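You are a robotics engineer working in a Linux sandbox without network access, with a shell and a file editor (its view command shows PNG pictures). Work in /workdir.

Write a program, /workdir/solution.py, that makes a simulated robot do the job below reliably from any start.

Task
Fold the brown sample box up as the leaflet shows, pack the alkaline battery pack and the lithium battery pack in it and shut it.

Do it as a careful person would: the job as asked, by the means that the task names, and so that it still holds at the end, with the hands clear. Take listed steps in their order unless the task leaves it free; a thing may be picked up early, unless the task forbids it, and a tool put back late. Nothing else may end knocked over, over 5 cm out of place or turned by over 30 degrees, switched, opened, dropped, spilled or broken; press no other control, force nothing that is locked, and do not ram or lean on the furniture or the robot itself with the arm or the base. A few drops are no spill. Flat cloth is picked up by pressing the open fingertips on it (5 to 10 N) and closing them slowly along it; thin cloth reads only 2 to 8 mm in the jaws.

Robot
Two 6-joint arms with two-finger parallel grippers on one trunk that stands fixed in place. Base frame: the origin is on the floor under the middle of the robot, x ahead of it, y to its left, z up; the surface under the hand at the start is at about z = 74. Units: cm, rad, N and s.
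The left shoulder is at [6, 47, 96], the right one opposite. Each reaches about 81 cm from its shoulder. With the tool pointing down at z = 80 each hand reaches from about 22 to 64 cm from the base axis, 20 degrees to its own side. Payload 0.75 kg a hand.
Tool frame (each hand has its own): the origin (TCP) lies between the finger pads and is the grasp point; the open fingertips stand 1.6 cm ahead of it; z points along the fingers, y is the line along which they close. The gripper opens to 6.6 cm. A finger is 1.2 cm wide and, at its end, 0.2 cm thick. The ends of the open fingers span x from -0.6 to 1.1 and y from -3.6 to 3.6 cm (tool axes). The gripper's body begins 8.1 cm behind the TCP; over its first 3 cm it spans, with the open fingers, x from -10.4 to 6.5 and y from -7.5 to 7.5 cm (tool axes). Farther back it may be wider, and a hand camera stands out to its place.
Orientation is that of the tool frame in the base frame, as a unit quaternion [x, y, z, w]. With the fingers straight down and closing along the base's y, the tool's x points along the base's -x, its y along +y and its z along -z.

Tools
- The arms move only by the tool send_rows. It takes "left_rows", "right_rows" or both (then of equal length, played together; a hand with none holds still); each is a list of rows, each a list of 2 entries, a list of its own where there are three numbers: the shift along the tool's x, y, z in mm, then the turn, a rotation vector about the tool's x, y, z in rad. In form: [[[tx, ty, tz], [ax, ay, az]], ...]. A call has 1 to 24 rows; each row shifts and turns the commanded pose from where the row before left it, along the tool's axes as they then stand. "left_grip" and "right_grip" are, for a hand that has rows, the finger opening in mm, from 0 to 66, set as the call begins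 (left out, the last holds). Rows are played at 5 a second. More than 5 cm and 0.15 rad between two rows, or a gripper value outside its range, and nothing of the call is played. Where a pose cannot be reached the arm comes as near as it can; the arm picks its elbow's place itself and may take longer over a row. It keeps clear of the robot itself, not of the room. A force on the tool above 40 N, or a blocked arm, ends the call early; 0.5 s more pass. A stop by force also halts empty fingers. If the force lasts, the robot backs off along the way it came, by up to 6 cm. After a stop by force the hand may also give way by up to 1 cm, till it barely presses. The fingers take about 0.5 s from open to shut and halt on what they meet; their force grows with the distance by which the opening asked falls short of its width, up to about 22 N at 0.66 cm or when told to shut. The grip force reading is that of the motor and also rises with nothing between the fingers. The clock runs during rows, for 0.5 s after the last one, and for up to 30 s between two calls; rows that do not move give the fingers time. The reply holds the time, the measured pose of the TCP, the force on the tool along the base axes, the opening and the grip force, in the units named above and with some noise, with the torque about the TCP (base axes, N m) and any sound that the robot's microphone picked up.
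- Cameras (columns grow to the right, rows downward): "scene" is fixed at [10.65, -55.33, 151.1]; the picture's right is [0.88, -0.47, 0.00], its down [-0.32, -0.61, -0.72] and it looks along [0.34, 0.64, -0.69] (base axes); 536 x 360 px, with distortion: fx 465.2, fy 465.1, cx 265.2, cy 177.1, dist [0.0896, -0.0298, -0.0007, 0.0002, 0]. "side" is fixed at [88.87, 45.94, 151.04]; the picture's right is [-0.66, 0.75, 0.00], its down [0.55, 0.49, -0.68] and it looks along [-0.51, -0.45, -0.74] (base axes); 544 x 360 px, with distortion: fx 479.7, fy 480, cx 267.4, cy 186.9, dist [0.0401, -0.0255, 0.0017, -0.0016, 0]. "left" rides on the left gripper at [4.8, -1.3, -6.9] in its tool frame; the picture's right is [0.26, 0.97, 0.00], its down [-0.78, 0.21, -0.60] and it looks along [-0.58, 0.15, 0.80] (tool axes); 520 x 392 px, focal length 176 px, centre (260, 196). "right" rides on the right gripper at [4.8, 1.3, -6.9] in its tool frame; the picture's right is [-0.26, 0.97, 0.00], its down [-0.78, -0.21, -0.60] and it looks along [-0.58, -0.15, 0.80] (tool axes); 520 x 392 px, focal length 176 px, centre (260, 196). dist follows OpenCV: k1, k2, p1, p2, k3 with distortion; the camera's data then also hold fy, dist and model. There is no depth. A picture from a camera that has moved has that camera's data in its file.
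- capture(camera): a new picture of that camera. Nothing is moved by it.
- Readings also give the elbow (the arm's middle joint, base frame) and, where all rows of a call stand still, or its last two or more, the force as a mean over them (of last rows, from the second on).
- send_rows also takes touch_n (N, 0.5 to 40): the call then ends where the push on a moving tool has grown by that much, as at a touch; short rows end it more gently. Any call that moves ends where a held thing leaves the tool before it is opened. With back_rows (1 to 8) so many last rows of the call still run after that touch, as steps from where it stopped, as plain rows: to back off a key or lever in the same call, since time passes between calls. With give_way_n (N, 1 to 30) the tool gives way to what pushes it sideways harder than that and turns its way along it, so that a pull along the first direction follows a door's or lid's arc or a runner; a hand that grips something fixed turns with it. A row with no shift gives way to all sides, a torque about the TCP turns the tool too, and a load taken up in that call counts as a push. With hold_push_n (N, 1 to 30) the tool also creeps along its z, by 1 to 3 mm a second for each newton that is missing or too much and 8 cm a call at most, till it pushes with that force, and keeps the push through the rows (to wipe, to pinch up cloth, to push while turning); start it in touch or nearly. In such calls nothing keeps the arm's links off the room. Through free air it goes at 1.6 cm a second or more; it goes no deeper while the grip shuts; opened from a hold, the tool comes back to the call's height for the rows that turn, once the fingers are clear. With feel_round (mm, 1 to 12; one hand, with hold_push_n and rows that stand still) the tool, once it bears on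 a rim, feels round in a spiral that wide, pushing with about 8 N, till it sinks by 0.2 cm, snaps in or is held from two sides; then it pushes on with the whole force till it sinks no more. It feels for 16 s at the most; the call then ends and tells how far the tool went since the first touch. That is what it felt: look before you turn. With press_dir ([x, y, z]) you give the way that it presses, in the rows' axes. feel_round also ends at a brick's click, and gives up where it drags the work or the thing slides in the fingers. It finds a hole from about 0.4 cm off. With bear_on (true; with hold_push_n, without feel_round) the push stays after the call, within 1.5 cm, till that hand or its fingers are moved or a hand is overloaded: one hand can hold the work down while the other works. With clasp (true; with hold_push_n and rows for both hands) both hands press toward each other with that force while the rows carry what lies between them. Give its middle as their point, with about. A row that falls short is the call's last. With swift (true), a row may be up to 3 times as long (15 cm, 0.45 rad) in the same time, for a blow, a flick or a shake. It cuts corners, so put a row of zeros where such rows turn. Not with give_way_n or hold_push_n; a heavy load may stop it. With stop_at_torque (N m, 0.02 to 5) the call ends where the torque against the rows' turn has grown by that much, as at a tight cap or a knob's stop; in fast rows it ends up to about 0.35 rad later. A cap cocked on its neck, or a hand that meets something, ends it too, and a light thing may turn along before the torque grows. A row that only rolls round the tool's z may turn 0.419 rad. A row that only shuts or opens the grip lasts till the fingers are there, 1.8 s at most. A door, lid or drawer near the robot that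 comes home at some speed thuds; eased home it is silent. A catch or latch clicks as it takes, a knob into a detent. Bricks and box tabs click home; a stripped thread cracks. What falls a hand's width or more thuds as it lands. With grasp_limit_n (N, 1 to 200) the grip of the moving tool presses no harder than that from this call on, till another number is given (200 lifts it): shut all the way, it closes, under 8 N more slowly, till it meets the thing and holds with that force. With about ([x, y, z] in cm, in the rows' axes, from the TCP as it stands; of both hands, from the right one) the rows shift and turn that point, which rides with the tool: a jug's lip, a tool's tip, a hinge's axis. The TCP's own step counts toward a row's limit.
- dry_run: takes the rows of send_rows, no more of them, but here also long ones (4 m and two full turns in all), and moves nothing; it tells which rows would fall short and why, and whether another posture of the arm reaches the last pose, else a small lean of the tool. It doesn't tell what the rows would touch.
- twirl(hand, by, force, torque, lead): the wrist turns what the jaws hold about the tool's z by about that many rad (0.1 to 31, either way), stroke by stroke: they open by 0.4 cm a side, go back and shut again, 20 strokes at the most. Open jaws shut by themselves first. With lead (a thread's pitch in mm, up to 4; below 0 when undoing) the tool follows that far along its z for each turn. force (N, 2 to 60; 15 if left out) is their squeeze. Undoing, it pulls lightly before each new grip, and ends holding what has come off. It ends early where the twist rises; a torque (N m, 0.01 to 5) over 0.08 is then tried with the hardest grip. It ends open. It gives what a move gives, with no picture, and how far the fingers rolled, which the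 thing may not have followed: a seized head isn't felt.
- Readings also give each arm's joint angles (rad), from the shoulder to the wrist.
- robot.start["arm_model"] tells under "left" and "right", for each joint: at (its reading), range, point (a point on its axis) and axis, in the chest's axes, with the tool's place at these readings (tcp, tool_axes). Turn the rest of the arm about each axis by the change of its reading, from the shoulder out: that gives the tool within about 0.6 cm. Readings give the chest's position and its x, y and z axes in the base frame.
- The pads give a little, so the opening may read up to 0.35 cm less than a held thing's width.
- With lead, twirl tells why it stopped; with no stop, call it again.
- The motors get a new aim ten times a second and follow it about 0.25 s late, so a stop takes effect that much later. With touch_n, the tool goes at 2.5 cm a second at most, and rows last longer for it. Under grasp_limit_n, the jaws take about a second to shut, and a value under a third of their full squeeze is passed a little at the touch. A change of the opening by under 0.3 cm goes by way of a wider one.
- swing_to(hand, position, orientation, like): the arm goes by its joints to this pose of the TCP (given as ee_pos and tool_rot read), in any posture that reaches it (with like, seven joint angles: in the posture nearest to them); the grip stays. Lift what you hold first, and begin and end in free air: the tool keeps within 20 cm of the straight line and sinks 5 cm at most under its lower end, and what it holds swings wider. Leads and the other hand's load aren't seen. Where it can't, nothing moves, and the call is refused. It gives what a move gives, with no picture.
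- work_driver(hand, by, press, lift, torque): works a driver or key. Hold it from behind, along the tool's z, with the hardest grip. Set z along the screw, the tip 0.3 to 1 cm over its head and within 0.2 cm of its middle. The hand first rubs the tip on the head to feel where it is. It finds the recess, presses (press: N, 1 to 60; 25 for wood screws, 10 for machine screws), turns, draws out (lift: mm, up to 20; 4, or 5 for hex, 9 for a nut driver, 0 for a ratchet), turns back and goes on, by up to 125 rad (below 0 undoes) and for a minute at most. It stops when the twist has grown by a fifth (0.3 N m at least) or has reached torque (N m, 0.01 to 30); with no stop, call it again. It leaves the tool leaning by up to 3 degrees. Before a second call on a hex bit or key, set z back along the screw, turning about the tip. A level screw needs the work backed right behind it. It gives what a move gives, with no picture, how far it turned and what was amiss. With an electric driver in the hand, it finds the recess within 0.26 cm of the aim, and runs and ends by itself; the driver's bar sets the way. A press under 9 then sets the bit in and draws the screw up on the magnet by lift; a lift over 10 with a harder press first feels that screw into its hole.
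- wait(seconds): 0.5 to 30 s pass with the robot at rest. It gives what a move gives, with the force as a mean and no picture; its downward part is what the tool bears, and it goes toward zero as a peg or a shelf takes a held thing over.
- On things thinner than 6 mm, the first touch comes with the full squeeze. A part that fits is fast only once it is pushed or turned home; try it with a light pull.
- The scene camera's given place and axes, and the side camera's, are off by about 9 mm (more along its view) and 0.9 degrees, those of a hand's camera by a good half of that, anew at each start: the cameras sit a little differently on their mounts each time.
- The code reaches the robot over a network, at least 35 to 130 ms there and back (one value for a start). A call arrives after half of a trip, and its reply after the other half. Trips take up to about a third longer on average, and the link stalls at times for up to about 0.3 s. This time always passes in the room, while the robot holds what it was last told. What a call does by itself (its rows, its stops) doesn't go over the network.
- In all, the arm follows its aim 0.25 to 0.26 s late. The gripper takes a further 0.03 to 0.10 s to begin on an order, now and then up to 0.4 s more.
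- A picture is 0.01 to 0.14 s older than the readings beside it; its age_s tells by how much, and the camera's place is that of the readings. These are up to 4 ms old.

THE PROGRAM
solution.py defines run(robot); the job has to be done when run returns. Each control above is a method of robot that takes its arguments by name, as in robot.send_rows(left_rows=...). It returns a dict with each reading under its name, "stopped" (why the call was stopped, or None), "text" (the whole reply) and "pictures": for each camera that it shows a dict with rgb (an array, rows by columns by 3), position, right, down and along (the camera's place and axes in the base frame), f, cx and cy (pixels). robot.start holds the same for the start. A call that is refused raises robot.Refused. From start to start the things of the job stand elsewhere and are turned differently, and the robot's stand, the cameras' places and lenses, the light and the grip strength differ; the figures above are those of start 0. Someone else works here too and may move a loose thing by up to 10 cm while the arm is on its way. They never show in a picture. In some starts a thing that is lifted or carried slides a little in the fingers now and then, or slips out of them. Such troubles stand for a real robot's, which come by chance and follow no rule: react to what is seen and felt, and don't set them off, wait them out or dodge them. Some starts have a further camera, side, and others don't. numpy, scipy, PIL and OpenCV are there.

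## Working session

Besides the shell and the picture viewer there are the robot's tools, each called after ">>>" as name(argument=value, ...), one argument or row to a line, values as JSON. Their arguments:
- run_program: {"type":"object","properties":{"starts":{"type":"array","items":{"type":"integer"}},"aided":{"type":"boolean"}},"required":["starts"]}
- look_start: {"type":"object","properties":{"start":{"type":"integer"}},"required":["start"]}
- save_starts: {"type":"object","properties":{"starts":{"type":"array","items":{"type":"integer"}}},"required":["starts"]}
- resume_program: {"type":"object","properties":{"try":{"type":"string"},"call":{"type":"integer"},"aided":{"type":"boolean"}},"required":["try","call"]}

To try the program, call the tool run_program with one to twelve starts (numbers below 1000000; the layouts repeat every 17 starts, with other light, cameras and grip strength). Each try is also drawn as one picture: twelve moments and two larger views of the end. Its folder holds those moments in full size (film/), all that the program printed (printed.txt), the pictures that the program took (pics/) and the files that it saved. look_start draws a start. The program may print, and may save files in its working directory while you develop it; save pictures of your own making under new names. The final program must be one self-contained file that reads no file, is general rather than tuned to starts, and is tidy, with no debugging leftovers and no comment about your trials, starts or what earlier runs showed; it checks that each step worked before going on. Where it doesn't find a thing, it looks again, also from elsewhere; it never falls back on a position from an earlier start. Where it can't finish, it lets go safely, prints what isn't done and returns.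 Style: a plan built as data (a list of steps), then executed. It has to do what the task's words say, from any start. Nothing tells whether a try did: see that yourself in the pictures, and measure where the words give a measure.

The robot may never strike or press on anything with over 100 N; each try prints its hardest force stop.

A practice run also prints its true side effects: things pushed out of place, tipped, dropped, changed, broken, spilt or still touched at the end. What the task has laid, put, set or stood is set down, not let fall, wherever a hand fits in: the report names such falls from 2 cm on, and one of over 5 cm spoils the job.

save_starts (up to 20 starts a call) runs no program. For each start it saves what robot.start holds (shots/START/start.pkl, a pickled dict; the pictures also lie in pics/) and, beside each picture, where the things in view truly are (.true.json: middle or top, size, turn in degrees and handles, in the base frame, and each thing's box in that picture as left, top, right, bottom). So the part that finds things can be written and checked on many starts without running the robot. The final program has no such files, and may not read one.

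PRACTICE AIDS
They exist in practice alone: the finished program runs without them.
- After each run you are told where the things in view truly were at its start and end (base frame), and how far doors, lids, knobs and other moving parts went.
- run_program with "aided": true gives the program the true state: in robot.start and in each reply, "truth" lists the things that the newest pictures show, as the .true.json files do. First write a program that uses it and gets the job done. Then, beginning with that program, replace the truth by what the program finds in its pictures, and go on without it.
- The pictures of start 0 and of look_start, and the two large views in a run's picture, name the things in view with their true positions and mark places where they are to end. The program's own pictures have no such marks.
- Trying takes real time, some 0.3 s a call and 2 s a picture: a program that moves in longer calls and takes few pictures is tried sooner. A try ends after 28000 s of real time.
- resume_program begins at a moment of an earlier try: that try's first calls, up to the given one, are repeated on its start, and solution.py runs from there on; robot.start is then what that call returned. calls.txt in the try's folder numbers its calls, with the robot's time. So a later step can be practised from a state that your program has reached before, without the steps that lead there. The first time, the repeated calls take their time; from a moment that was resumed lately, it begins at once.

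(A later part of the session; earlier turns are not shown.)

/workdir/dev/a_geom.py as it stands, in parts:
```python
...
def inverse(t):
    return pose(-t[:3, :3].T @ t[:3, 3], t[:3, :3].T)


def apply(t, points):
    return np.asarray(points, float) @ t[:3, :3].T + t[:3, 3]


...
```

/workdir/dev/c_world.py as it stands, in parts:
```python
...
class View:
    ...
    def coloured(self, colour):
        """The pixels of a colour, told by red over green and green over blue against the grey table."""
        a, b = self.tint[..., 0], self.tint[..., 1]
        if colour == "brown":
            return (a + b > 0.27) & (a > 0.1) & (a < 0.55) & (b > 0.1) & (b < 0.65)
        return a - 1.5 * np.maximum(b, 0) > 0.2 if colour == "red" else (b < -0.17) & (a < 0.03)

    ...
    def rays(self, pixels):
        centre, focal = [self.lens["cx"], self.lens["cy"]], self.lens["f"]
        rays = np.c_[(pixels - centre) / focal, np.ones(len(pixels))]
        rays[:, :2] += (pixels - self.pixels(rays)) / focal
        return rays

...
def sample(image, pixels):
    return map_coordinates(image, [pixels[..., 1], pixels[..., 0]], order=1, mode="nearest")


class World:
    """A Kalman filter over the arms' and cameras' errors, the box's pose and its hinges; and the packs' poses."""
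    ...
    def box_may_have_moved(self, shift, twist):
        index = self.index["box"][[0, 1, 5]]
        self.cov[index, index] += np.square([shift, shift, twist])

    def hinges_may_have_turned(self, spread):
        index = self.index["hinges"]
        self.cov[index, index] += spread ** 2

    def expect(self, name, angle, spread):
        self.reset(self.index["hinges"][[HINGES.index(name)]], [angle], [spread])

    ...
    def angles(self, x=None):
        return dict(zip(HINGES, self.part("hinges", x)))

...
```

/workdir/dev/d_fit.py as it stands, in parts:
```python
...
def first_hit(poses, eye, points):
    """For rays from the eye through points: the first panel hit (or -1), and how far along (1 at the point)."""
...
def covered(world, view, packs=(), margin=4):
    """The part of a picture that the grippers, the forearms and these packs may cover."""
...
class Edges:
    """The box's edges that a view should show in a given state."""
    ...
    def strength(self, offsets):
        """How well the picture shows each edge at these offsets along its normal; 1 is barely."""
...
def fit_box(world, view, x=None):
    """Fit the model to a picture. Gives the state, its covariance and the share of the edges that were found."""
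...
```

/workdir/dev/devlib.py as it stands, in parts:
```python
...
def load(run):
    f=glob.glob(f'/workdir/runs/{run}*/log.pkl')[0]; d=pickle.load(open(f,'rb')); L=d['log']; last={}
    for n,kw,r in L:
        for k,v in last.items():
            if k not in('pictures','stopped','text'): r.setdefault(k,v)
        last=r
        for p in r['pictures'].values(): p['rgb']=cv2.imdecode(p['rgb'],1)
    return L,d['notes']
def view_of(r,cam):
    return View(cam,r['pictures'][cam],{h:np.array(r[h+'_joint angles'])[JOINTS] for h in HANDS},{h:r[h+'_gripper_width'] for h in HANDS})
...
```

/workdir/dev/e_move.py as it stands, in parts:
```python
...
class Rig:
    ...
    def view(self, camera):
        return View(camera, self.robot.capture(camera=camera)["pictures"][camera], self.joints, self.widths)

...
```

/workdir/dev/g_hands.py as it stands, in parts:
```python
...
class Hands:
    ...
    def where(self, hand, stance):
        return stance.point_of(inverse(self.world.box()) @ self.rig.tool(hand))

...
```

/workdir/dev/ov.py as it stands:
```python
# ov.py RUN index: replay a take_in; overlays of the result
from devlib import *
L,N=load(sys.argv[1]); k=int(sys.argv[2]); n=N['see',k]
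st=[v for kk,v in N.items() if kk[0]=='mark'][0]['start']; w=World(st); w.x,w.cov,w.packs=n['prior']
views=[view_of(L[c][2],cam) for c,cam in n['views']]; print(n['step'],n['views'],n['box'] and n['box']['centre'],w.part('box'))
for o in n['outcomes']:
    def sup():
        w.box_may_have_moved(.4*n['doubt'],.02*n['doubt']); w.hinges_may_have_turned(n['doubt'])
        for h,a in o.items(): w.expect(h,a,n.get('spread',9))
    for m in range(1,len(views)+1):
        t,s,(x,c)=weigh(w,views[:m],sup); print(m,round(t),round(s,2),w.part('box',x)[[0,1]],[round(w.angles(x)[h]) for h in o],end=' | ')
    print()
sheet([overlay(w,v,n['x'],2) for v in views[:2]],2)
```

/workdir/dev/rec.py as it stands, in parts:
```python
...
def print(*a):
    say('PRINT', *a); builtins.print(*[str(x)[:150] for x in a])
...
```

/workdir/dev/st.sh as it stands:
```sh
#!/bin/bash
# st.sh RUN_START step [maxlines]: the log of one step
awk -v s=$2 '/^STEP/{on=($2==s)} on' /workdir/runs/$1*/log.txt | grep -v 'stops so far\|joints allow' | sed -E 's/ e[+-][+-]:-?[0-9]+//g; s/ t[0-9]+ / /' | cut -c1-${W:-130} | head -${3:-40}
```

```bash
cd /workdir/dev; for r in 35 36 37 38 40 43 46 47 48 50; do echo == $r; W=170 ./st.sh 053_start$r 25 60 | sed -E 's/F:(89|9.) T:9. I:8. //; s/ s\+:.*//' | grep -A3 -B1 '^  [lr] -\?0.0 -4.9' | grep -v check; done; sed -n '/^# -* the box/,$p' a_geom.py | head -70
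```

```text
== 35
   look -0.1 0.2 0.8 err[T:-5 P:8] #547 38.2 1.5 -179 | B:91 L:71 P:58
  l 0.0 -4.9 4.8 e -0.3 -0.3 -0.2 F -3 -3 7 #551 38.1 1.8 -178 | B:91 L:84 P:105
  l 0.0 -6.6 5.6 e 0.1 0.1 -0.3 F 8 -9 2 #552 37.9 2.0 -178 | B:90 L:83 P:94
PRINT DONE #564 37.9 2.1 -178 | B:88 L:95 P:85
== 36
   look 0.2 0.1 0.2 err[T:-8 I:8] #543 37.5 1.7 -180 | B:91 L:70 P:65
  l 0.0 -4.9 4.8 e -0.1 -0.2 -0.4 F -1 -2 5 #547 37.4 1.8 180 | B:90 L:85 P:101
  l 0.0 -6.6 5.6 e 0.1 -0.2 -0.4 F 8 -11 1 #548 37.3 2.0 180 | B:91 L:85 P:94
PRINT DONE #560 37.1 2.2 180 | B:89 L:93 P:87
== 37
   look 0.6 0.0 -0.0 err[T:-9 I:8] #535 37.5 1.8 -177 | B:91 L:72 P:66
  l 0.0 -4.9 4.8 e 0.1 -0.2 -0.4 F -1 -3 7 #539 37.6 2.0 -177 | B:91 L:85 P:109
  l 0.0 -6.6 5.6 e 0.2 -0.2 -0.5 F 6 -10 2 #540 37.4 2.3 -177 | B:90 L:86 P:93
PRINT DONE #552 37.4 2.3 -177 | B:86 L:93 P:85
== 38
   look -0.4 0.4 0.7 err[T:-12 I:10 P:13] #529 38.4 0.8 180 | B:91 L:71 P:54
  l 0.0 -4.9 4.8 e 0.0 -0.4 -0.4 F -4 -2 6 #533 38.3 0.9 180 | B:91 L:85 P:101
  l 0.0 -6.6 5.6 e 0.2 -0.1 -0.5 F 9 -11 1 #534 38.1 1.2 -180 | B:90 L:85 P:94
PRINT DONE #546 38.1 1.3 -180 | B:86 L:94 P:84
== 40
   look 0.6 -0.2 0.2 err[T:-10 I:9 P:-9] #522 37.7 2.0 -177 | B:91 L:70 P:64
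  l 0.0 -4.9 4.8 e -0.1 -0.1 0.1 F 1 -5 8 #526 37.8 2.2 -177 | B:91 L:82 P:114
  l 0.0 -6.6 5.6 e 0.1 0.2 -0.1 F 8 -9 3 #527 37.6 2.8 -177 | B:90 L:82 P:94
STEP 25 shut the lid and tuck its flap in attempt 1 #539 37.6 2.8 -177 | B:52 L:54 P:71
--
   look 0.6 -0.3 -0.1 err[T:-13 I:11 B:6 L:-6 P:6] #559 37.7 3.0 -177 | B:83 L:80 P:63
  l 0.0 -4.9 4.8 e -0.1 -0.2 -0.1 F -2 -4 7 #563 37.7 3.4 -178 | B:87 L:87 P:112
  l 0.0 -6.6 5.6 e 0.0 -0.0 -0.3 F 8 -10 2 #564 37.6 3.6 -177 | B:90 L:83 P:94
STEP 25 shut the lid and tuck its flap in attempt 2 #576 37.7 3.6 -177 | B:52 L:54 P:71
--
   look 0.6 -0.2 0.4 err[T:-14 I:12 B:4 L:-5] #596 37.9 3.9 -177 | B:84 L:78 P:68
  l -0.0 -4.9 4.8 e 0.1 -0.2 -0.2 F -1 -5 8 #600 37.9 4.3 -177 | B:88 L:86 P:112
  l -0.0 -6.6 5.6 e 0.1 -0.1 -0.4 F 8 -11 1 #601 37.7 4.6 -177 | B:90 L:84 P:94
PRINT DONE #613 37.7 4.6 -177 | B:86 L:92 P:86
== 43
   look -0.0 -0.1 0.2 err[T:-11 I:9 P:6] #536 38.0 1.9 -180 | B:91 L:72 P:60
  l -0.0 -4.9 4.8 e -0.1 -0.2 -0.2 F -2 -1 6 #540 37.9 2.1 180 | B:91 L:84 P:104
  l 0.0 -6.6 5.6 e 0.1 0.0 -0.2 F 9 -11 1 #541 37.7 2.4 180 | B:91 L:84 P:94
PRINT DONE #553 37.7 2.6 -180 | B:89 L:93 P:87
== 46
   look -0.6 -0.2 0.7 err[T:-11 I:8 P:4] #571 38.6 1.0 -180 | B:91 L:71 P:64
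  l 0.0 -4.9 4.8 e -0.0 -0.0 -0.2 F -4 -1 5 #575 38.5 1.1 179 | B:90 L:84 P:110
  l 0.0 -6.6 5.6 e 0.1 0.1 -0.2 F 8 -10 1 #576 38.3 1.4 179 | B:91 L:82 P:95
STEP 25 shut the lid and tuck its flap in attempt 1 #588 38.5 1.3 180 | B:52 L:52 P:71
--
   look -0.5 -0.2 0.5 err[T:-9 I:12 B:5 L:-7] #608 38.6 1.7 -180 | B:83 L:78 P:67
  l 0.0 -4.9 4.8 e -0.2 0.1 0.1 F -3 -2 6 #612 38.7 1.8 180 | B:89 L:83 P:112
  l -0.0 -6.6 5.6 e 0.0 -0.0 -0.0 F 9 -10 3 #613 38.5 2.0 180 | B:90 L:82 P:94
PRINT DONE #625 38.5 2.1 180 | B:86 L:93 P:85
== 47
   look -0.1 0.1 0.4 err[T:-6 L:4 P:6] #527 38.8 1.9 179 | B:91 L:72 P:61
  l 0.0 -4.9 4.8 e -0.1 -0.2 -0.1 F -1 -3 7 #531 38.8 2.1 179 | B:91 L:83 P:109
  l -0.0 -6.6 5.6 e 0.1 0.1 -0.2 F 9 -11 2 #532 38.7 2.4 179 | B:91 L:82 P:95
PRINT DONE #544 38.8 2.5 179 | B:88 L:95 P:85
== 48
   look 0.4 0.2 0.2 err[T:-12 I:9 P:11] #561 37.6 1.0 -177 | B:91 L:70 P:57
  l -0.0 -4.9 4.8 e -0.1 -0.4 -0.5 F -2 -2 4 #565 37.6 1.2 -178 | B:90 L:87 P:103
  l -0.0 -6.6 5.6 e 0.1 -0.4 -0.6 F 7 -10 2 #566 37.4 1.7 -177 | B:87 L:90 P:88
PRINT DONE #578 37.4 1.7 -177 | B:86 L:96 P:83
== 50
   look -0.1 -1.0 -0.4 err[T:-12 I:10] #541 38.1 1.0 179 | B:91 L:70 P:64
  l -0.0 -4.9 4.8 e 0.1 -0.3 -0.5 F -2 -4 5 #545 38.1 1.2 179 | B:91 L:86 P:105
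  l -0.0 -6.6 5.6 e 0.3 -0.1 -0.6 F 8 -10 1 #546 38.0 1.5 179 | B:90 L:86 P:92
PRINT DONE #558 38.0 1.6 180 | B:86 L:95 P:84
```

```bash
cd /workdir/dev; cat hg.py fr.py; python3 hg.py 053_start40 526 535 "back wall" lid "lid flap" "left lid wing" "right lid wing" "left side" "right side"; python3 hg.py 053_start40 600 609 "back wall" lid "lid flap" "left lid wing" "right lid wing" "left side" "right side"; python3 hg.py 053_start36 547 556 "back wall" lid "lid flap" "left lid wing" "right lid wing" "left side" "right side"; grep -n '!!' ../runs/053_start40/log.txt; sed -n 60,147p a_geom.py
```

```text
# hg.py RUN from to hinges...: true hinges and forces per call
from devlib import *
d=pickle.load(open(glob.glob(f'/workdir/runs/{sys.argv[1]}*/log.pkl')[0],'rb')); L=d['log']
for i in range(int(sys.argv[2]),int(sys.argv[3])+1):
    n,kw,r=L[i]
    T={t['name'].replace('brown sample box','').strip():t for t in r.get('truth',[])}
    print(i,n[:4],''.join(h[0] for h in HANDS if h+'_rows' in kw),*[f"{T[k]['now']:.1f}" if k in T else '-' for k in sys.argv[4:]],*[f"{h[0]} z{r[h+'_ee_pos'][2]:.1f} F{np.array(r[h+'_ft_force']).round(0)}" for h in HANDS if h+'_ee_pos' in r])
# fr.py RUN from to : forces, joints per call
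from devlib import *
d=pickle.load(open(glob.glob(f'/workdir/runs/{sys.argv[1]}*/log.pkl')[0],'rb')); L=d['log']
for i in range(int(sys.argv[2]),int(sys.argv[3])+1):
    n,kw,r=L[i]
    if n=='capture': continue
    print(i,n[:4],len(kw.get('left_rows',kw.get('right_rows',[]))),*[f"{h[0]} {np.array(r[h+'_ee_pos']).round(1)} F{np.array(r[h+'_ft_force']).round(0)} q{np.degrees(np.array(r[h+'_joint angles'])[JOINTS]).round().astype(int)}" for h in HANDS if h+'_rows' in kw])
526 send l 90.7 82.2 114.3 88.3 88.1 - - l z80.2 F[-1.  5.  8.] r z79.5 F[ -6. -12.   5.]
527 send l 90.4 81.7 94.4 88.3 88.1 - - l z81.0 F[-8.  8.  3.] r z79.6 F[-5. -4.  4.]
528 send lr 89.6 89.0 90.9 88.3 88.1 - - l z79.7 F[-2. -0. 19.] r z79.6 F[-1. -1.  1.]
529 wait  88.1 90.4 89.0 88.3 88.1 - - l z79.7 F[-2.  1. 18.] r z79.6 F[-0. -0. -0.]
530 send l 87.2 91.1 87.7 88.3 88.1 - - l z85.4 F[ 0. -1. -6.] r z79.6 F[ 1.  1. -1.]
531 send r 81.9 72.3 70.8 88.3 88.1 - - l z85.5 F[ 0. -1. -6.] r z79.4 F[ 8.  6. -7.]
532 send l 51.8 54.4 70.8 88.3 88.1 89.3 89.9 l z90.3 F[ 0. -1. -7.] r z79.4 F[ 7.  6. -7.]
533 send r 51.8 54.4 70.8 88.3 88.1 - - l z90.5 F[ 1. -1. -6.] r z82.9 F[ 7.  5. -6.]
534 send r 51.8 54.4 70.8 88.3 88.1 89.3 89.9 l z90.6 F[ 1. -1. -5.] r z88.1 F[ 7.  5. -4.]
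535 capt  51.8 54.4 70.8 88.3 88.1 89.3 89.9
600 send l 88.0 85.8 112.5 87.5 87.4 - - l z80.1 F[1. 5. 8.] r z79.5 F[-3. -8. -1.]
601 send l 90.1 83.7 93.6 87.5 87.4 - - l z80.8 F[-8. 10.  1.] r z79.6 F[-4. -4. -1.]
602 send lr 87.8 91.7 88.1 87.5 87.4 - - l z79.5 F[-3.  3. 19.] r z79.6 F[ 2.  2. -4.]
603 wait  87.3 92.1 87.5 87.5 87.4 - - l z79.5 F[-2.  2. 18.] r z80.1 F[ 2.  2. -3.]
604 send l 85.5 92.1 86.0 87.5 87.4 - - l z85.5 F[ 1. -0. -6.] r z80.2 F[ 0.  1. -2.]
605 send r 85.5 92.1 86.0 87.5 87.4 - - l z85.6 F[ 2. -2. -7.] r z79.3 F[ 8.  6. -7.]
606 send l 85.5 92.1 86.0 87.5 87.4 90.3 90.2 l z90.6 F[ 0.  0. -7.] r z79.3 F[ 7.  5. -6.]
607 send r 85.5 92.1 86.0 87.5 87.4 - - l z90.7 F[ 1. -2. -6.] r z82.7 F[ 7.  6. -7.]
608 send r 85.5 92.1 86.0 87.5 87.4 90.3 90.2 l z90.8 F[ 2. -3. -5.] r z88.2 F[ 8.  4. -5.]
609 capt  85.5 92.1 86.0 87.5 87.4 90.3 90.2
547 send l 90.3 85.3 100.9 88.2 88.4 89.2 89.3 l z79.9 F[1. 2. 5.] r z78.6 F[ 7.  1. -8.]
548 send l 90.6 85.1 93.5 88.2 88.4 89.2 89.3 l z80.7 F[-8. 11.  1.] r z78.7 F[ 7.  2. -7.]
549 send lr 90.4 92.3 87.8 88.2 88.3 89.2 89.3 l z78.9 F[ 4. -4. 15.] r z78.7 F[ 3.  0. -7.]
550 wait  89.4 93.3 86.8 88.1 88.3 89.3 89.3 l z78.9 F[ 1.  1. 11.] r z79.2 F[ 4.  3. -3.]
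551 send l 89.3 93.4 86.7 88.1 88.3 89.3 89.3 l z85.8 F[-1.  1. -6.] r z79.3 F[ 2.  2. -3.]
552 send r 89.3 93.4 86.7 88.1 88.3 89.3 89.3 l z85.8 F[ 0.  0. -5.] r z78.5 F[ 8.  6. -8.]
553 send l 89.3 93.4 86.7 88.1 88.3 89.3 89.3 l z90.8 F[-1. -0. -6.] r z78.5 F[ 7.  6. -7.]
554 send r 89.3 93.4 86.7 88.1 88.3 89.3 89.3 l z90.9 F[-0. -2. -6.] r z81.7 F[ 8.  6. -7.]
555 send r 89.3 93.4 86.7 88.1 88.3 89.3 89.3 l z91.0 F[ 0. -1. -5.] r z87.2 F[ 9.  5. -5.]
556 capt  89.3 93.4 86.7 88.1 88.3 89.3 89.3
135:  !! 310 heard: click, click

def about(point, rotvec):
    """The turn by rotvec about an axis through point."""
    rot = turn(rotvec)
    return pose(point - rot @ point, rot)


def nudge(six):
    return pose(six[:3], turn(six[3:]))


def gap(a, b):
    """Shift and turn that lead from pose a to pose b, along the outer axes."""
    return np.r_[b[:3, 3] - a[:3, 3], rotvec_of(b[:3, :3] @ a[:3, :3].T)]


def blend(a, b, share):
    d = gap(a, b) * share
    return pose(a[:3, 3] + d[:3], turn(d[3:]) @ a[:3, :3])


def sind(degrees):
    return np.sin(np.radians(degrees))


def cosd(degrees):
    return np.cos(np.radians(degrees))


# ---------------------------------------------------------------- the blank

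CARD = 0.25
SIDE_X, END_Y, EAR_Y, WALL = 8.15, 7.65, 7.38, 3.7
TOP_Y, INNER_Y, LID_Y, FLAP_Y, WING_X = -11.35, -12.05, 11.35, 25.6, 7.8


def both_halves(half):
    return half + [(-x, y) for x, y in reversed(half)]


def blank_panels():
    """name -> (parent, point on the hinge, hinge axis, outline when flat)."""
    panels = {
        "floor": (None, (0, 0), EX, both_halves([(SIDE_X, -END_Y), (SIDE_X, END_Y)])),
        "front": ("floor", (0, -END_Y), -EX, both_halves([(8.28, TOP_Y), (8.28, -END_Y)])),
        "top": ("front", (0, TOP_Y), -EX, both_halves([(7.88, INNER_Y), (7.93, TOP_Y)])),
        "inner": ("top", (0, INNER_Y), -EX, both_halves(
            [(2.75, -15.42), (2.9, -15.7), (6.1, -15.7), (6.25, -15.42), (7.63, -15.42), (7.88, INNER_Y)])),
        "back": ("floor", (0, END_Y), EX, both_halves([(8.25, END_Y), (8.25, LID_Y)])),
        "lid": ("back", (0, LID_Y), EX, both_halves([(WING_X, LID_Y), (WING_X, FLAP_Y)])),
        "flap": ("lid", (0, FLAP_Y), EX, both_halves([(7.33, FLAP_Y), (6.1, 28.5)])),
    }
    ear = [(8.47, EAR_Y), (11.73, EAR_Y), (11.73, 9.95), (10.72, 11.85), (8.47, 11.85)]
    wing = [(WING_X, 12.05), (8.4, 12.15), (9.2, 12.7), (10.1, 13.75), (10.7, 15.0),
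            (10.7, 23.85), (WING_X, 25.0)]
    for s in (1, -1):
        side = [(SIDE_X, -EAR_Y), (11.9, -EAR_Y), (11.9, EAR_Y), (SIDE_X, EAR_Y)]
        panels["side", s] = ("floor", (s * SIDE_X, 0), -s * EY, [(s * x, y) for x, y in side])
        panels["wing", s] = ("lid", (s * WING_X, 0), -s * EY, [(s * x, y) for x, y in wing])
        for e in (1, -1):
            panels["ear", s, e] = (("side", s), (0, e * EAR_Y), e * EX, [(s * x, e * y) for x, y in ear])
    return panels


PANELS = blank_panels()
NAMES = list(PANELS)
HINGES = NAMES[1:]
SLOTS = [[(s * x, y) for x, y in ((2.68, -7.13), (6.33, -7.13), (6.33, -6.65), (2.68, -6.65))] for s in (1, -1)]


def hinge_point(name):
    return np.array([*PANELS[name][1], CARD / 2])


def panel_poses(angles):
    """Where each panel is carried from its flat place, in the box frame."""
    poses = {"floor": np.eye(4)}
    for name in HINGES:
        parent, _, axis, _ = PANELS[name]
        poses[name] = poses[parent] @ about(hinge_point(name), np.radians(angles.get(name, 0)) * axis)
    return poses


def lineage(name):
    """The hinges between the floor and this panel."""
    return [] if name == "floor" else lineage(PANELS[name][0]) + [name]
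```

```bash
cd /workdir/dev; for s in 20 21; do W=170 ./st.sh 053_start34 $s 40 | sed -E 's/F:(89|9.) T:9. I:8. //; s/ s\+:[0-9]+//; s/ s-:[0-9]+//'; done; for r in 35 36 37 38 40 43 46 47 48 50; do W=170 ./st.sh 053_start$r 21 40 | sed -E 's/F:(89|9.) T:9. I:8. //; s/ s\+:[0-9]+//; s/ s-:[0-9]+//' | grep look | tail -1; done
```

```text
STEP 20 fold the near wing in attempt 0 #407 36.9 1.1 -180 | B:34
   look 0.7 -0.1 -0.2 err[T:-14 I:13] #410 36.9 1.1 -180 | B:34
  l 0.0 2.0 0.6 e 0.0 -0.0 -0.1 F -3 3 19 #411 36.9 1.1 -180 | B:34
  l -3.4 1.9 0.5 e 0.5 0.1 0.1 F 5 -0 19 #412 39.5 1.0 180 | B:36
   look UNSEEN 1.5 0.0 -0.2 err[T:-14 I:13 B:-5] #415 39.5 1.0 180 | B:36
   look 0.7 -0.1 -0.9 err[T:-15 I:12] #419 39.5 1.0 180 | B:36
  r 6.5 19.2 9.6 e -0.0 -0.1 0.1 F 13 5 2 #423 39.2 1.3 -179 | B:33 L:3 w+:140
  r 6.3 19.3 9.4 e -0.0 0.0 -0.0 F 12 6 1 #424 39.2 1.3 -179 | B:34 P:-10 w+:148
  r 6.2 19.5 9.2 e 0.1 0.3 -0.4 F 11 4 -0 #425 39.2 1.3 -179 | B:37 L:-8 P:-10 w+:149
  r 7.8 18.6 10.2 e -0.2 0.2 -0.2 F -9 -1 -1 #427 39.3 1.2 -179 | B:36 L:-3 w+:91
   check 0.5 0.1 -0.9 err[T:-15 I:11] #433 39.3 1.1 -179 | B:36 w+:88
STEP 21 fold the far wing in attempt 0 #433 39.3 1.1 -179 | B:36 w+:88
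  l 1.6 1.8 0.5 e 0.3 -0.3 0.0 F -7 9 8 #434 37.4 1.3 -179 | B:37 w+:88
   look 0.9 -0.1 -1.2 err[T:-15 I:11] #437 37.4 1.4 -179 | B:37 w+:88
  r -6.5 13.7 13.8 e -0.0 -0.2 -0.1 F -5 -9 2 #441 37.5 1.3 -178 | B:55 L:8 w+:88 w-:137
  r -6.3 13.9 13.7 e -0.1 0.2 -0.1 F -5 -8 0 #442 37.5 1.3 -178 | B:59 P:-28 w+:88 w-:144
  r -6.2 14.2 13.5 e -0.3 0.7 -0.4 F -5 -7 -0 #443 37.5 1.2 -178 | B:58 P:-43 w+:88 w-:150
  r -7.8 18.7 10.2 e -0.3 0.1 0.0 F -6 -4 -1 #445 37.7 1.2 -178 | B:39 L:-7 P:-21 w+:88 w-:90
   check 0.7 0.0 -1.5 err[T:-15 I:11 w-:-40] #452 37.7 1.2 -178 | B:38 P:-21 w+:88 w-:89
STEP 21 fold the far wing in attempt 1 #452 37.7 1.2 -178 | B:38 P:-21 w+:88 w-:89
   look 0.9 0.1 -1.9 err[T:-15 I:10 w-:-39] #455 37.7 1.2 -178 | B:38 P:-21 w+:88 w-:89
  r -6.4 13.7 13.8 e -0.2 -0.1 -0.1 F -7 -11 -2 #458 37.7 1.3 -177 | B:42 P:-21 w+:88 w-:89
  r -6.3 13.9 13.7 e -0.1 -0.1 -0.2 F -6 -11 -4 #459 37.7 1.3 -177 | B:42 P:-21 w+:88 w-:89
  r -6.2 14.2 13.5 e -0.2 0.0 -0.1 F -6 -10 -4 #460 37.7 1.3 -177 | B:42 P:-21 w+:88 w-:89
  r -7.8 18.6 10.2 e -0.3 -0.0 -0.2 F -2 -2 2 #462 37.8 1.2 -176 | B:31 P:-21 w+:88 w-:83
   check 0.6 0.0 -1.1 err[T:-15 I:10] #469 37.8 1.2 -176 | B:32 L:-3 P:-21 w+:88 w-:71
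STEP 21 fold the far wing in attempt 2 #469 37.8 1.2 -176 | B:32 L:-3 P:-21 w+:88 w-:71
   look 0.9 0.1 -1.6 err[T:-14 I:10] #473 37.8 1.1 -176 | B:32 L:-3 P:-21 w+:88 w-:71
  r -6.4 13.7 13.8 e 0.0 0.0 -0.1 F -7 -9 -1 #476 37.9 1.1 -176 | B:58 L:4 P:-32 w+:88 w-:144
  r -6.2 14.0 13.6 e -0.4 0.6 -0.5 F -7 -8 -2 #477 37.9 1.1 -175 | B:59 P:-47 w+:88 w-:149
  r -6.1 14.2 13.5 e -0.6 1.3 -1.0 F -11 -8 -8 #478 38.0 1.1 -174 | B:60 L:-9 P:-38 w+:88 w-:150
  r -7.8 19.6 9.1 e -0.4 0.0 0.1 F -4 -2 0 #480 38.0 1.1 -175 | B:34 L:-8 P:-22 w+:88 w-:90
   check 0.7 0.1 -1.1 err[T:-15 I:10] #487 38.0 1.0 -175 | B:33 P:-22 w+:88 w-:89
   look -0.1 0.5 0.2 err[T:-6] #443 38.1 1.8 -179 | B:36 P:-8 w+:87
   look 0.4 -0.2 -0.7 err[T:-12 I:8] #437 37.7 1.9 179 | B:38 P:-4 w+:88
   look 0.7 -0.1 -0.8 err[T:-14 I:9] #415 37.4 2.0 -178 | B:37 P:-7 w+:88
   look -0.1 0.4 0.3 err[T:-14 I:11] #421 37.6 1.3 -178 | B:38 P:-4 w+:88
   look 0.8 -0.1 0.0 err[T:-14 I:12] #394 37.3 1.9 -179 | B:38 P:-6 w+:88
   look 0.1 -0.4 -0.0 err[T:-13 I:9] #432 37.7 1.6 -180 | B:37 P:-8 w+:88
   look -0.5 -0.4 1.3 err[T:-12 I:7] #450 38.5 1.3 -179 | B:36 P:-4 w+:88
   look -0.0 -0.3 0.3 err[T:-6] #421 37.8 2.4 -180 | B:37 P:-4 w+:88
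   look 0.7 0.2 0.2 err[T:-14 I:9] #450 37.3 1.6 -177 | B:37 P:-4 w+:88
   look 0.0 -1.0 -1.4 err[T:-15 I:11] #434 37.1 1.1 180 | B:37 w+:89
```

```bash
cd /workdir/dev; python3 ov.py 053_start34 452
```

```text
fold the far wing in [(451, 'right'), (452, 'left'), (447, 'right')] [37.7, 1.2, 74.1] [38.26  1.28 -0.11  0.    0.    3.14]
1 22152 0.95 [38.25  1.09] [87, 37, -17] | 2 133074 0.95 [38.25  1.09] [87, 37, -17] | 3 144498 0.95 [38.41  1.15] [87, 37, -18] | 
1 20819 0.86 [38.22  1.17] [46, 36, -17] | 2 131434 0.86 [38.22  1.17] [46, 36, -17] | 3 144655 0.86 [38.39  1.22] [49, 36, -19] | 
1 20631 0.72 [38.23  1.2 ] [-11, 36, -16] | 2 131178 0.72 [38.28  1.26] [-11, 36, -16] | 3 144237 0.72 [38.37  1.28] [-11, 36, -19] | 
```

View /workdir/v/a.png

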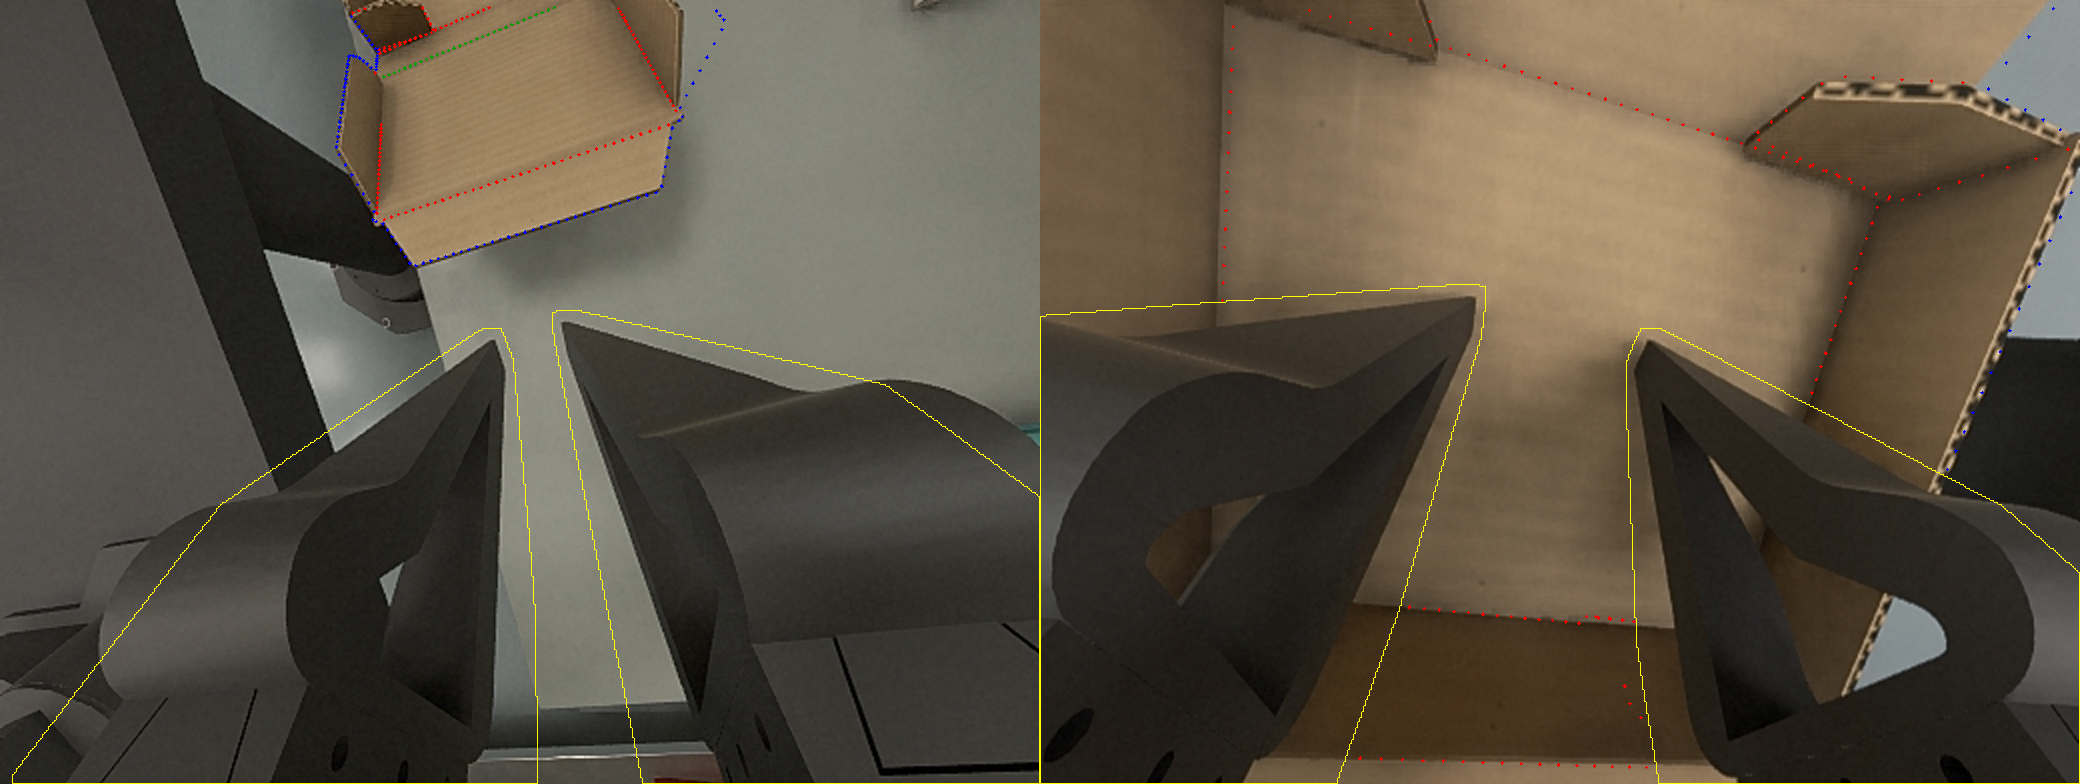

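```bash
cd /workdir/dev; cat > ev2.py <<'EOF'
# ev2.py RUN...: per-view score terms of every check, for all outcomes
from devlib import *
def terms(world, view, x):
    mask = covered(world, view, world.packs.values())
    edges = Edges(world, view, x, mask)
    back = inverse(edges.to_camera)
    pixels = np.stack(np.meshgrid(*[np.arange(2, size, 4) for size in view.size]), -1).reshape(-1, 2)
    pixels = pixels[(sample(mask, pixels) == 0) & (sample(view.grey, pixels) > 25)]
    panel, depth = first_hit(edges.poses, back[:3, 3], apply(back, view.rays(pixels)))
    on = panel >= 0
    brown = sample(view.coloured("brown").astype(np.uint8), pixels) > 0
    found = edges.strength(np.arange(-1.5, 1.6, 0.5)).max(1, initial=0) > 1
    return dict(on=on, brown=brown, depth=depth.astype(np.float32), found=found, kind=edges.kind, lengths=edges.lengths, edepth=edges.depth, panel=edges.panel)
for run in sys.argv[1:]:
    L,N=load(run); st=[v for kk,v in N.items() if kk[0]=='mark'][0]['start']; w=World(st); out=[]
    for key,n in N.items():
        if key[0]!='see' or len(n['outcomes'])<2: continue
        views=[view_of(L[c][2],cam) for c,cam in n['views']]; res=[]
        for o in n['outcomes']:
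            w.x,w.cov,w.packs=n['prior'][0].copy(),n['prior'][1].copy(),n['prior'][2]
            w.box_may_have_moved(.4*n['doubt'],.02*n['doubt']); w.hinges_may_have_turned(n['doubt'])
            for h,a in o.items(): w.expect(h,a,n.get('spread',9))
            T=[]
            for v in views:
                x,cov,share=fit_box(w,v); t=terms(w,v,x); t['share']=share; t['cam']=v.camera; T.append(t)
                if share>.4: w.x,w.cov=x,cov
            A=w.angles(); res.append(dict(T=T,err={h:A[h]-n['truth'][h] for h in o if h in n['truth']},A=A))
        out.append((run,key[1],n['step'],res))
    pickle.dump(out,open(f'/tmp/ev2_{run}.pkl','wb'))
EOF
export OMP_NUM_THREADS=1 OPENBLAS_NUM_THREADS=1; time (python3 ev2.py 053_start34 053_start35 053_start36 053_start37 053_start38 053_start39 & python3 ev2.py 053_start40 053_start43 053_start46 053_start47 053_start48 053_start50; wait)
```

```text
real	6m48.318s
user	13m18.864s
sys	0m0.905s
```

```bash
cd /workdir/dev; cat > ev3.py <<'EOF'
from devlib import *
C=[c for f in sorted(glob.glob('/tmp/ev2_*.pkl')) for c in pickle.load(open(f,'rb'))]
print(len(C))
def cur(t): return 16*np.where(t['brown'][t['on']],1,-1).sum()+(np.array([6,2,5])[t['kind']]*t['lengths']*np.where(t['found'],1,-1)).sum()
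def mk(d0,p,we,kw=(6,2,5),pe=None):
    def f(t):
        a=np.minimum(t['depth'][t['on']]/d0,1)**p
        b=np.minimum(t['edepth']/d0,1)**(p/2 if pe is None else pe)
        return 16*(a*np.where(t['brown'][t['on']],1,-1)).sum()+we*(b*np.array(kw)[t['kind']]*t['lengths']*np.where(t['found'],1,-1)).sum()
    return f
def test(name,f,show=False,views=3):
    bad=0; tot=0; marg=[]
    for run,k,step,res in C:
        e=np.array([max([abs(v) for v in r['err'].values()]+[0]) for r in res]); s=np.array([sum(f(t) for t in r['T'][:views]) for r in res])
        c=s.argmax(); tot+=e[c]
        wrong=e>e.min()+12
        if wrong.any(): marg.append(((s[~wrong].max()-s[wrong].max()),run[-2:],k,step[-22:],e.round().astype(int).tolist()))
        if e[c]>e.min()+12: bad+=1
    marg.sort(); print(name,'bad',bad,'mean %.2f'%(tot/len(C)),[int(m[0]) for m in marg[:12]],'median',int(marg[len(marg)//2][0]))
    if show:
        for m in marg[:10]: print('   ',int(m[0]),*m[1:])
test('cur',cur,True); test('cur2',cur,views=2)
for d0 in (15,25):
    for p in (2,3):
        for we in (1,2,4): test(f'd{d0} p{p} we{we}',mk(d0,p,we))
test('x',mk(25,2,2),True)
EOF
python3 ev3.py
```

```text
271
cur bad 4 mean 3.58 [-1019, -213, -156, -93, 33, 171, 386, 528, 603, 619, 841, 879] median 2649
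    -1019 35 315 e the front wall's top [2, 15, 37]
    -213 46 479 fold the flap [4, 16, 24]
    -156 34 452 fold the far wing in [3, 40, 100]
    -93 37 444 fold the flap [3, 17, 27]
    33 35 329 e the front wall's top [5, 13, 24]
    171 36 466 fold the flap [4, 17, 37]
    386 40 118 fold the far side up [3, 17, 110]
    528 50 464 fold the flap [5, 17, 25]
    603 37 298 e the front wall's top [5, 14, 20]
    619 47 216 n the far front ear in [1, 46, 97]
cur2 bad 6 mean 3.74 [-894, -739, -709, -424, -83, -30, 170, 204, 276, 293, 320, 455] median 1550
d15 p2 we1 bad 3 mean 3.43 [-1303, -365, -2, 1, 22, 118, 181, 545, 549, 553, 565, 756] median 2258
d15 p2 we2 bad 5 mean 3.54 [-2785, -991, -750, -357, -151, 136, 287, 325, 463, 643, 671, 965] median 4084
d15 p2 we4 bad 6 mean 3.59 [-5749, -2246, -2243, -1118, -457, -123, 46, 260, 625, 837, 907, 1137] median 8102
d15 p3 we1 bad 4 mean 3.49 [-1337, -386, -174, -33, 16, 39, 149, 350, 372, 574, 668, 756] median 2046
d15 p3 we2 bad 5 mean 3.56 [-2844, -896, -891, -283, -145, 85, 278, 375, 508, 525, 664, 1020] median 3901
d15 p3 we4 bad 6 mean 3.60 [-5859, -2325, -1918, -884, -368, -41, 188, 275, 758, 831, 844, 1549] median 7626
d25 p2 we1 bad 4 mean 3.50 [-891, -395, -248, -73, 27, 67, 115, 160, 242, 273, 325, 343] median 1384
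d25 p2 we2 bad 4 mean 3.47 [-1903, -803, -707, -229, 59, 194, 221, 223, 330, 396, 446, 504] median 2542
d25 p2 we4 bad 4 mean 3.44 [-3928, -1627, -1620, -540, 14, 122, 348, 350, 559, 824, 854, 857] median 5008
d25 p3 we1 bad 4 mean 3.51 [-753, -327, -283, -46, 55, 80, 118, 134, 150, 156, 175, 208] median 1038
d25 p3 we2 bad 4 mean 3.46 [-1602, -629, -605, -96, 163, 249, 257, 267, 354, 375, 389, 399] median 2065
d25 p3 we4 bad 4 mean 3.44 [-3301, -1322, -1161, -195, 185, 377, 436, 507, 565, 711, 739, 818] median 3998
x bad 4 mean 3.47 [-1903, -803, -707, -229, 59, 194, 221, 223, 330, 396, 446, 504] median 2542
    -1903 35 315 e the front wall's top [2, 15, 37]
    -803 46 479 fold the flap [4, 16, 24]
    -707 38 450 fold the flap [4, 16, 40]
    -229 37 444 fold the flap [3, 17, 27]
    59 36 466 fold the flap [4, 17, 37]
    194 34 452 fold the far wing in [3, 40, 100]
    221 35 329 e the front wall's top [5, 13, 24]
    223 40 118 fold the far side up [3, 17, 110]
    330 50 464 fold the flap [5, 17, 25]
    396 43 461 fold the flap [2, 17, 20]
```

```bash
cd /workdir/dev; sed -i '/^test(.cur/,$d' ev3.py; cat >> ev3.py <<'EOF'
for d0 in (15,20):
    for we in (1,1.5):
        for kw in ((6,2,5),(6,2,3),(8,2,2),(6,0,3)): test(f'd{d0} we{we} {kw}',mk(d0,2,we,kw))
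test('pe0',mk(20,2,1,(8,2,3),0),True)
EOF
python3 ev3.py
```

```text
271
d15 we1 (6, 2, 5) bad 3 mean 3.43 [-1303, -365, -2, 1, 22, 118, 181, 545, 549, 553, 565, 756] median 2258
d15 we1 (6, 2, 3) bad 3 mean 3.45 [-1211, -188, -14, 30, 100, 101, 430, 462, 660, 681, 710, 871] median 1939
d15 we1 (8, 2, 2) bad 4 mean 3.53 [-1559, -189, -145, -14, 27, 88, 344, 504, 691, 742, 752, 774] median 2315
d15 we1 (6, 0, 3) bad 4 mean 3.46 [-1140, -143, -30, -10, 57, 116, 349, 476, 537, 640, 670, 686] median 1938
d15 we1.5 (6, 2, 5) bad 5 mean 3.55 [-2044, -678, -376, -167, -75, 159, 202, 437, 514, 594, 612, 922] median 3162
d15 we1.5 (6, 2, 3) bad 4 mean 3.49 [-1906, -412, -223, -31, 39, 175, 320, 421, 771, 1112, 1131, 1133] median 2664
d15 we1.5 (8, 2, 2) bad 5 mean 3.58 [-2427, -486, -348, -135, -35, 157, 293, 882, 913, 1047, 1056, 1125] median 3119
d15 we1.5 (6, 0, 3) bad 4 mean 3.48 [-1799, -345, -217, -20, 8, 61, 137, 341, 582, 722, 1125, 1138] median 2626
d20 we1 (6, 2, 5) bad 4 mean 3.50 [-1084, -518, -263, -31, 46, 53, 152, 182, 359, 374, 459, 543] median 1628
d20 we1 (6, 2, 3) bad 3 mean 3.49 [-979, -341, -88, 7, 39, 86, 92, 120, 396, 402, 428, 462] median 1352
d20 we1 (8, 2, 2) bad 3 mean 3.48 [-1242, -262, -225, 5, 8, 35, 39, 304, 327, 408, 411, 429] median 1619
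d20 we1 (6, 0, 3) bad 4 mean 3.52 [-925, -303, -93, -85, 62, 100, 134, 199, 375, 379, 404, 426] median 1340
d20 we1.5 (6, 2, 5) bad 4 mean 3.47 [-1717, -772, -551, -124, 48, 155, 197, 225, 400, 478, 493, 558] median 2465
d20 we1.5 (6, 2, 3) bad 3 mean 3.42 [-1559, -507, -210, 25, 38, 56, 89, 128, 555, 694, 744, 772] median 1966
d20 we1.5 (8, 2, 2) bad 4 mean 3.54 [-1954, -416, -389, -65, 5, 37, 131, 512, 616, 621, 664, 732] median 2258
d20 we1.5 (6, 0, 3) bad 4 mean 3.47 [-1479, -450, -205, -23, 44, 72, 77, 227, 251, 512, 734, 743] median 1984
pe0 bad 6 mean 3.70 [-1472, -981, -861, -734, -303, -302, 7, 125, 405, 542, 621, 633] median 2238
    -1472 35 315 e the front wall's top [2, 15, 37]
    -981 46 479 fold the flap [4, 16, 24]
    -861 37 444 fold the flap [3, 17, 27]
    -734 34 452 fold the far wing in [3, 40, 100]
    -303 36 466 fold the flap [4, 17, 37]
    -302 50 464 fold the flap [5, 17, 25]
    7 40 118 fold the far side up [3, 17, 110]
    125 47 216 n the far front ear in [1, 46, 97]
    405 38 450 fold the flap [4, 16, 40]
    542 43 461 fold the flap [2, 17, 20]
```

```bash
cd /workdir/dev; cat > mv.py <<'EOF'
# mv.py RUN...: other things' moves over the calls
from devlib import *
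for run in sys.argv[1:]:
    d=pickle.load(open(glob.glob(f'/workdir/runs/{run}*/log.pkl')[0],'rb')); L=d['log']; last={}
    steps=sorted((int(k[1]),v['done']) for k,v in d['notes'].items() if k[0]=='mark')
    for i,(n,kw,r) in enumerate(L):
        for t in r.get('truth',[]):
            if 'box' in t['name'] and 'sample' in t['name'] or 'battery' in t['name'] or 'centre' not in t: continue
            c=np.r_[t['centre'][:2],t.get('yaw',0)/10]
            if t['name'] in last and np.linalg.norm(c-last[t['name']])>0.15: print(run,i,'step',max([(-1,-1)]+[s for s in steps if s[0]<i])[1],t['name'],last[t['name']],c)
            if t['name'] not in last or np.linalg.norm(c-last[t['name']])>0.15: last[t['name']]=c
    if len(sys.argv)==2: print(last)
EOF
python3 mv.py 053_start50; python3 mv.py $(cd ../runs; ls -d 053* | grep -v 50); grep -h room ../runs/053*/log.txt | cut -c1-90
```

```text
053_start50 432 step 21 box leaflet [ 59.5 -20.6  -9.1] [ 61.  -20.4  -9.2]
053_start50 435 step 21 box leaflet [ 61.  -20.4  -9.2] [ 63.3 -19.3  -8.9]
{'box leaflet': array([ 63.3, -19.3,  -8.9]), 'yellow t-shirt': array([51.5, 31.9,  0. ]), 'vacuum head leaflet': array([ 82.3, -17.9,  -8.9]), 'backup pack leaflet': array([82.1, 25.2, -9. ])}
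053_start36 42 step 0 yellow t-shirt [56.5 31.9  0. ] [55.9 33.2  0. ]
room {1: np.float64(41.0), -1: np.float64(38.0)} [48.85 -0.01  0.09  0.   -0.    3.45] #2 
room {1: np.float64(41.0), -1: np.float64(38.0)} [ 39.51 -12.35  -0.03   0.    -0.     2.7
room {1: np.float64(41.0), -1: np.float64(38.0)} [ 43.92 -11.42  -0.05  -0.     0.     3.1
room {1: np.float64(41.0), -1: np.float64(38.0)} [ 41.74 -12.23  -0.09   0.    -0.     2.7
room {1: np.float64(41.0), -1: np.float64(38.0)} [ 45.55 -20.43   0.    -0.    -0.     3.1
room {1: np.float64(39.3), -1: np.float64(36.8)} [ 34.37 -14.39  -0.03  -0.     0.     0.0
room {1: np.float64(41.0), -1: np.float64(38.0)} [44.07 -2.51  0.    0.   -0.    3.22] #2 
room {1: np.float64(41.0), -1: np.float64(38.0)} [44.42 -9.39 -0.03  0.    0.    2.78] #2 
room {1: np.float64(41.0), -1: np.float64(38.0)} [41.88 -8.02 -0.02  0.    0.    2.61] #2 
room {1: np.float64(41.0), -1: np.float64(38.0)} [ 46.82 -11.34  -0.    -0.     0.     3.1
room {1: np.float64(41.0), -1: np.float64(38.0)} [45.04 -5.94  0.   -0.    0.    3.45] #2 
room {1: np.float64(40.294230659180954), -1: np.float64(36.8)} [ 30.51 -16.36  -0.03  -0. 
```

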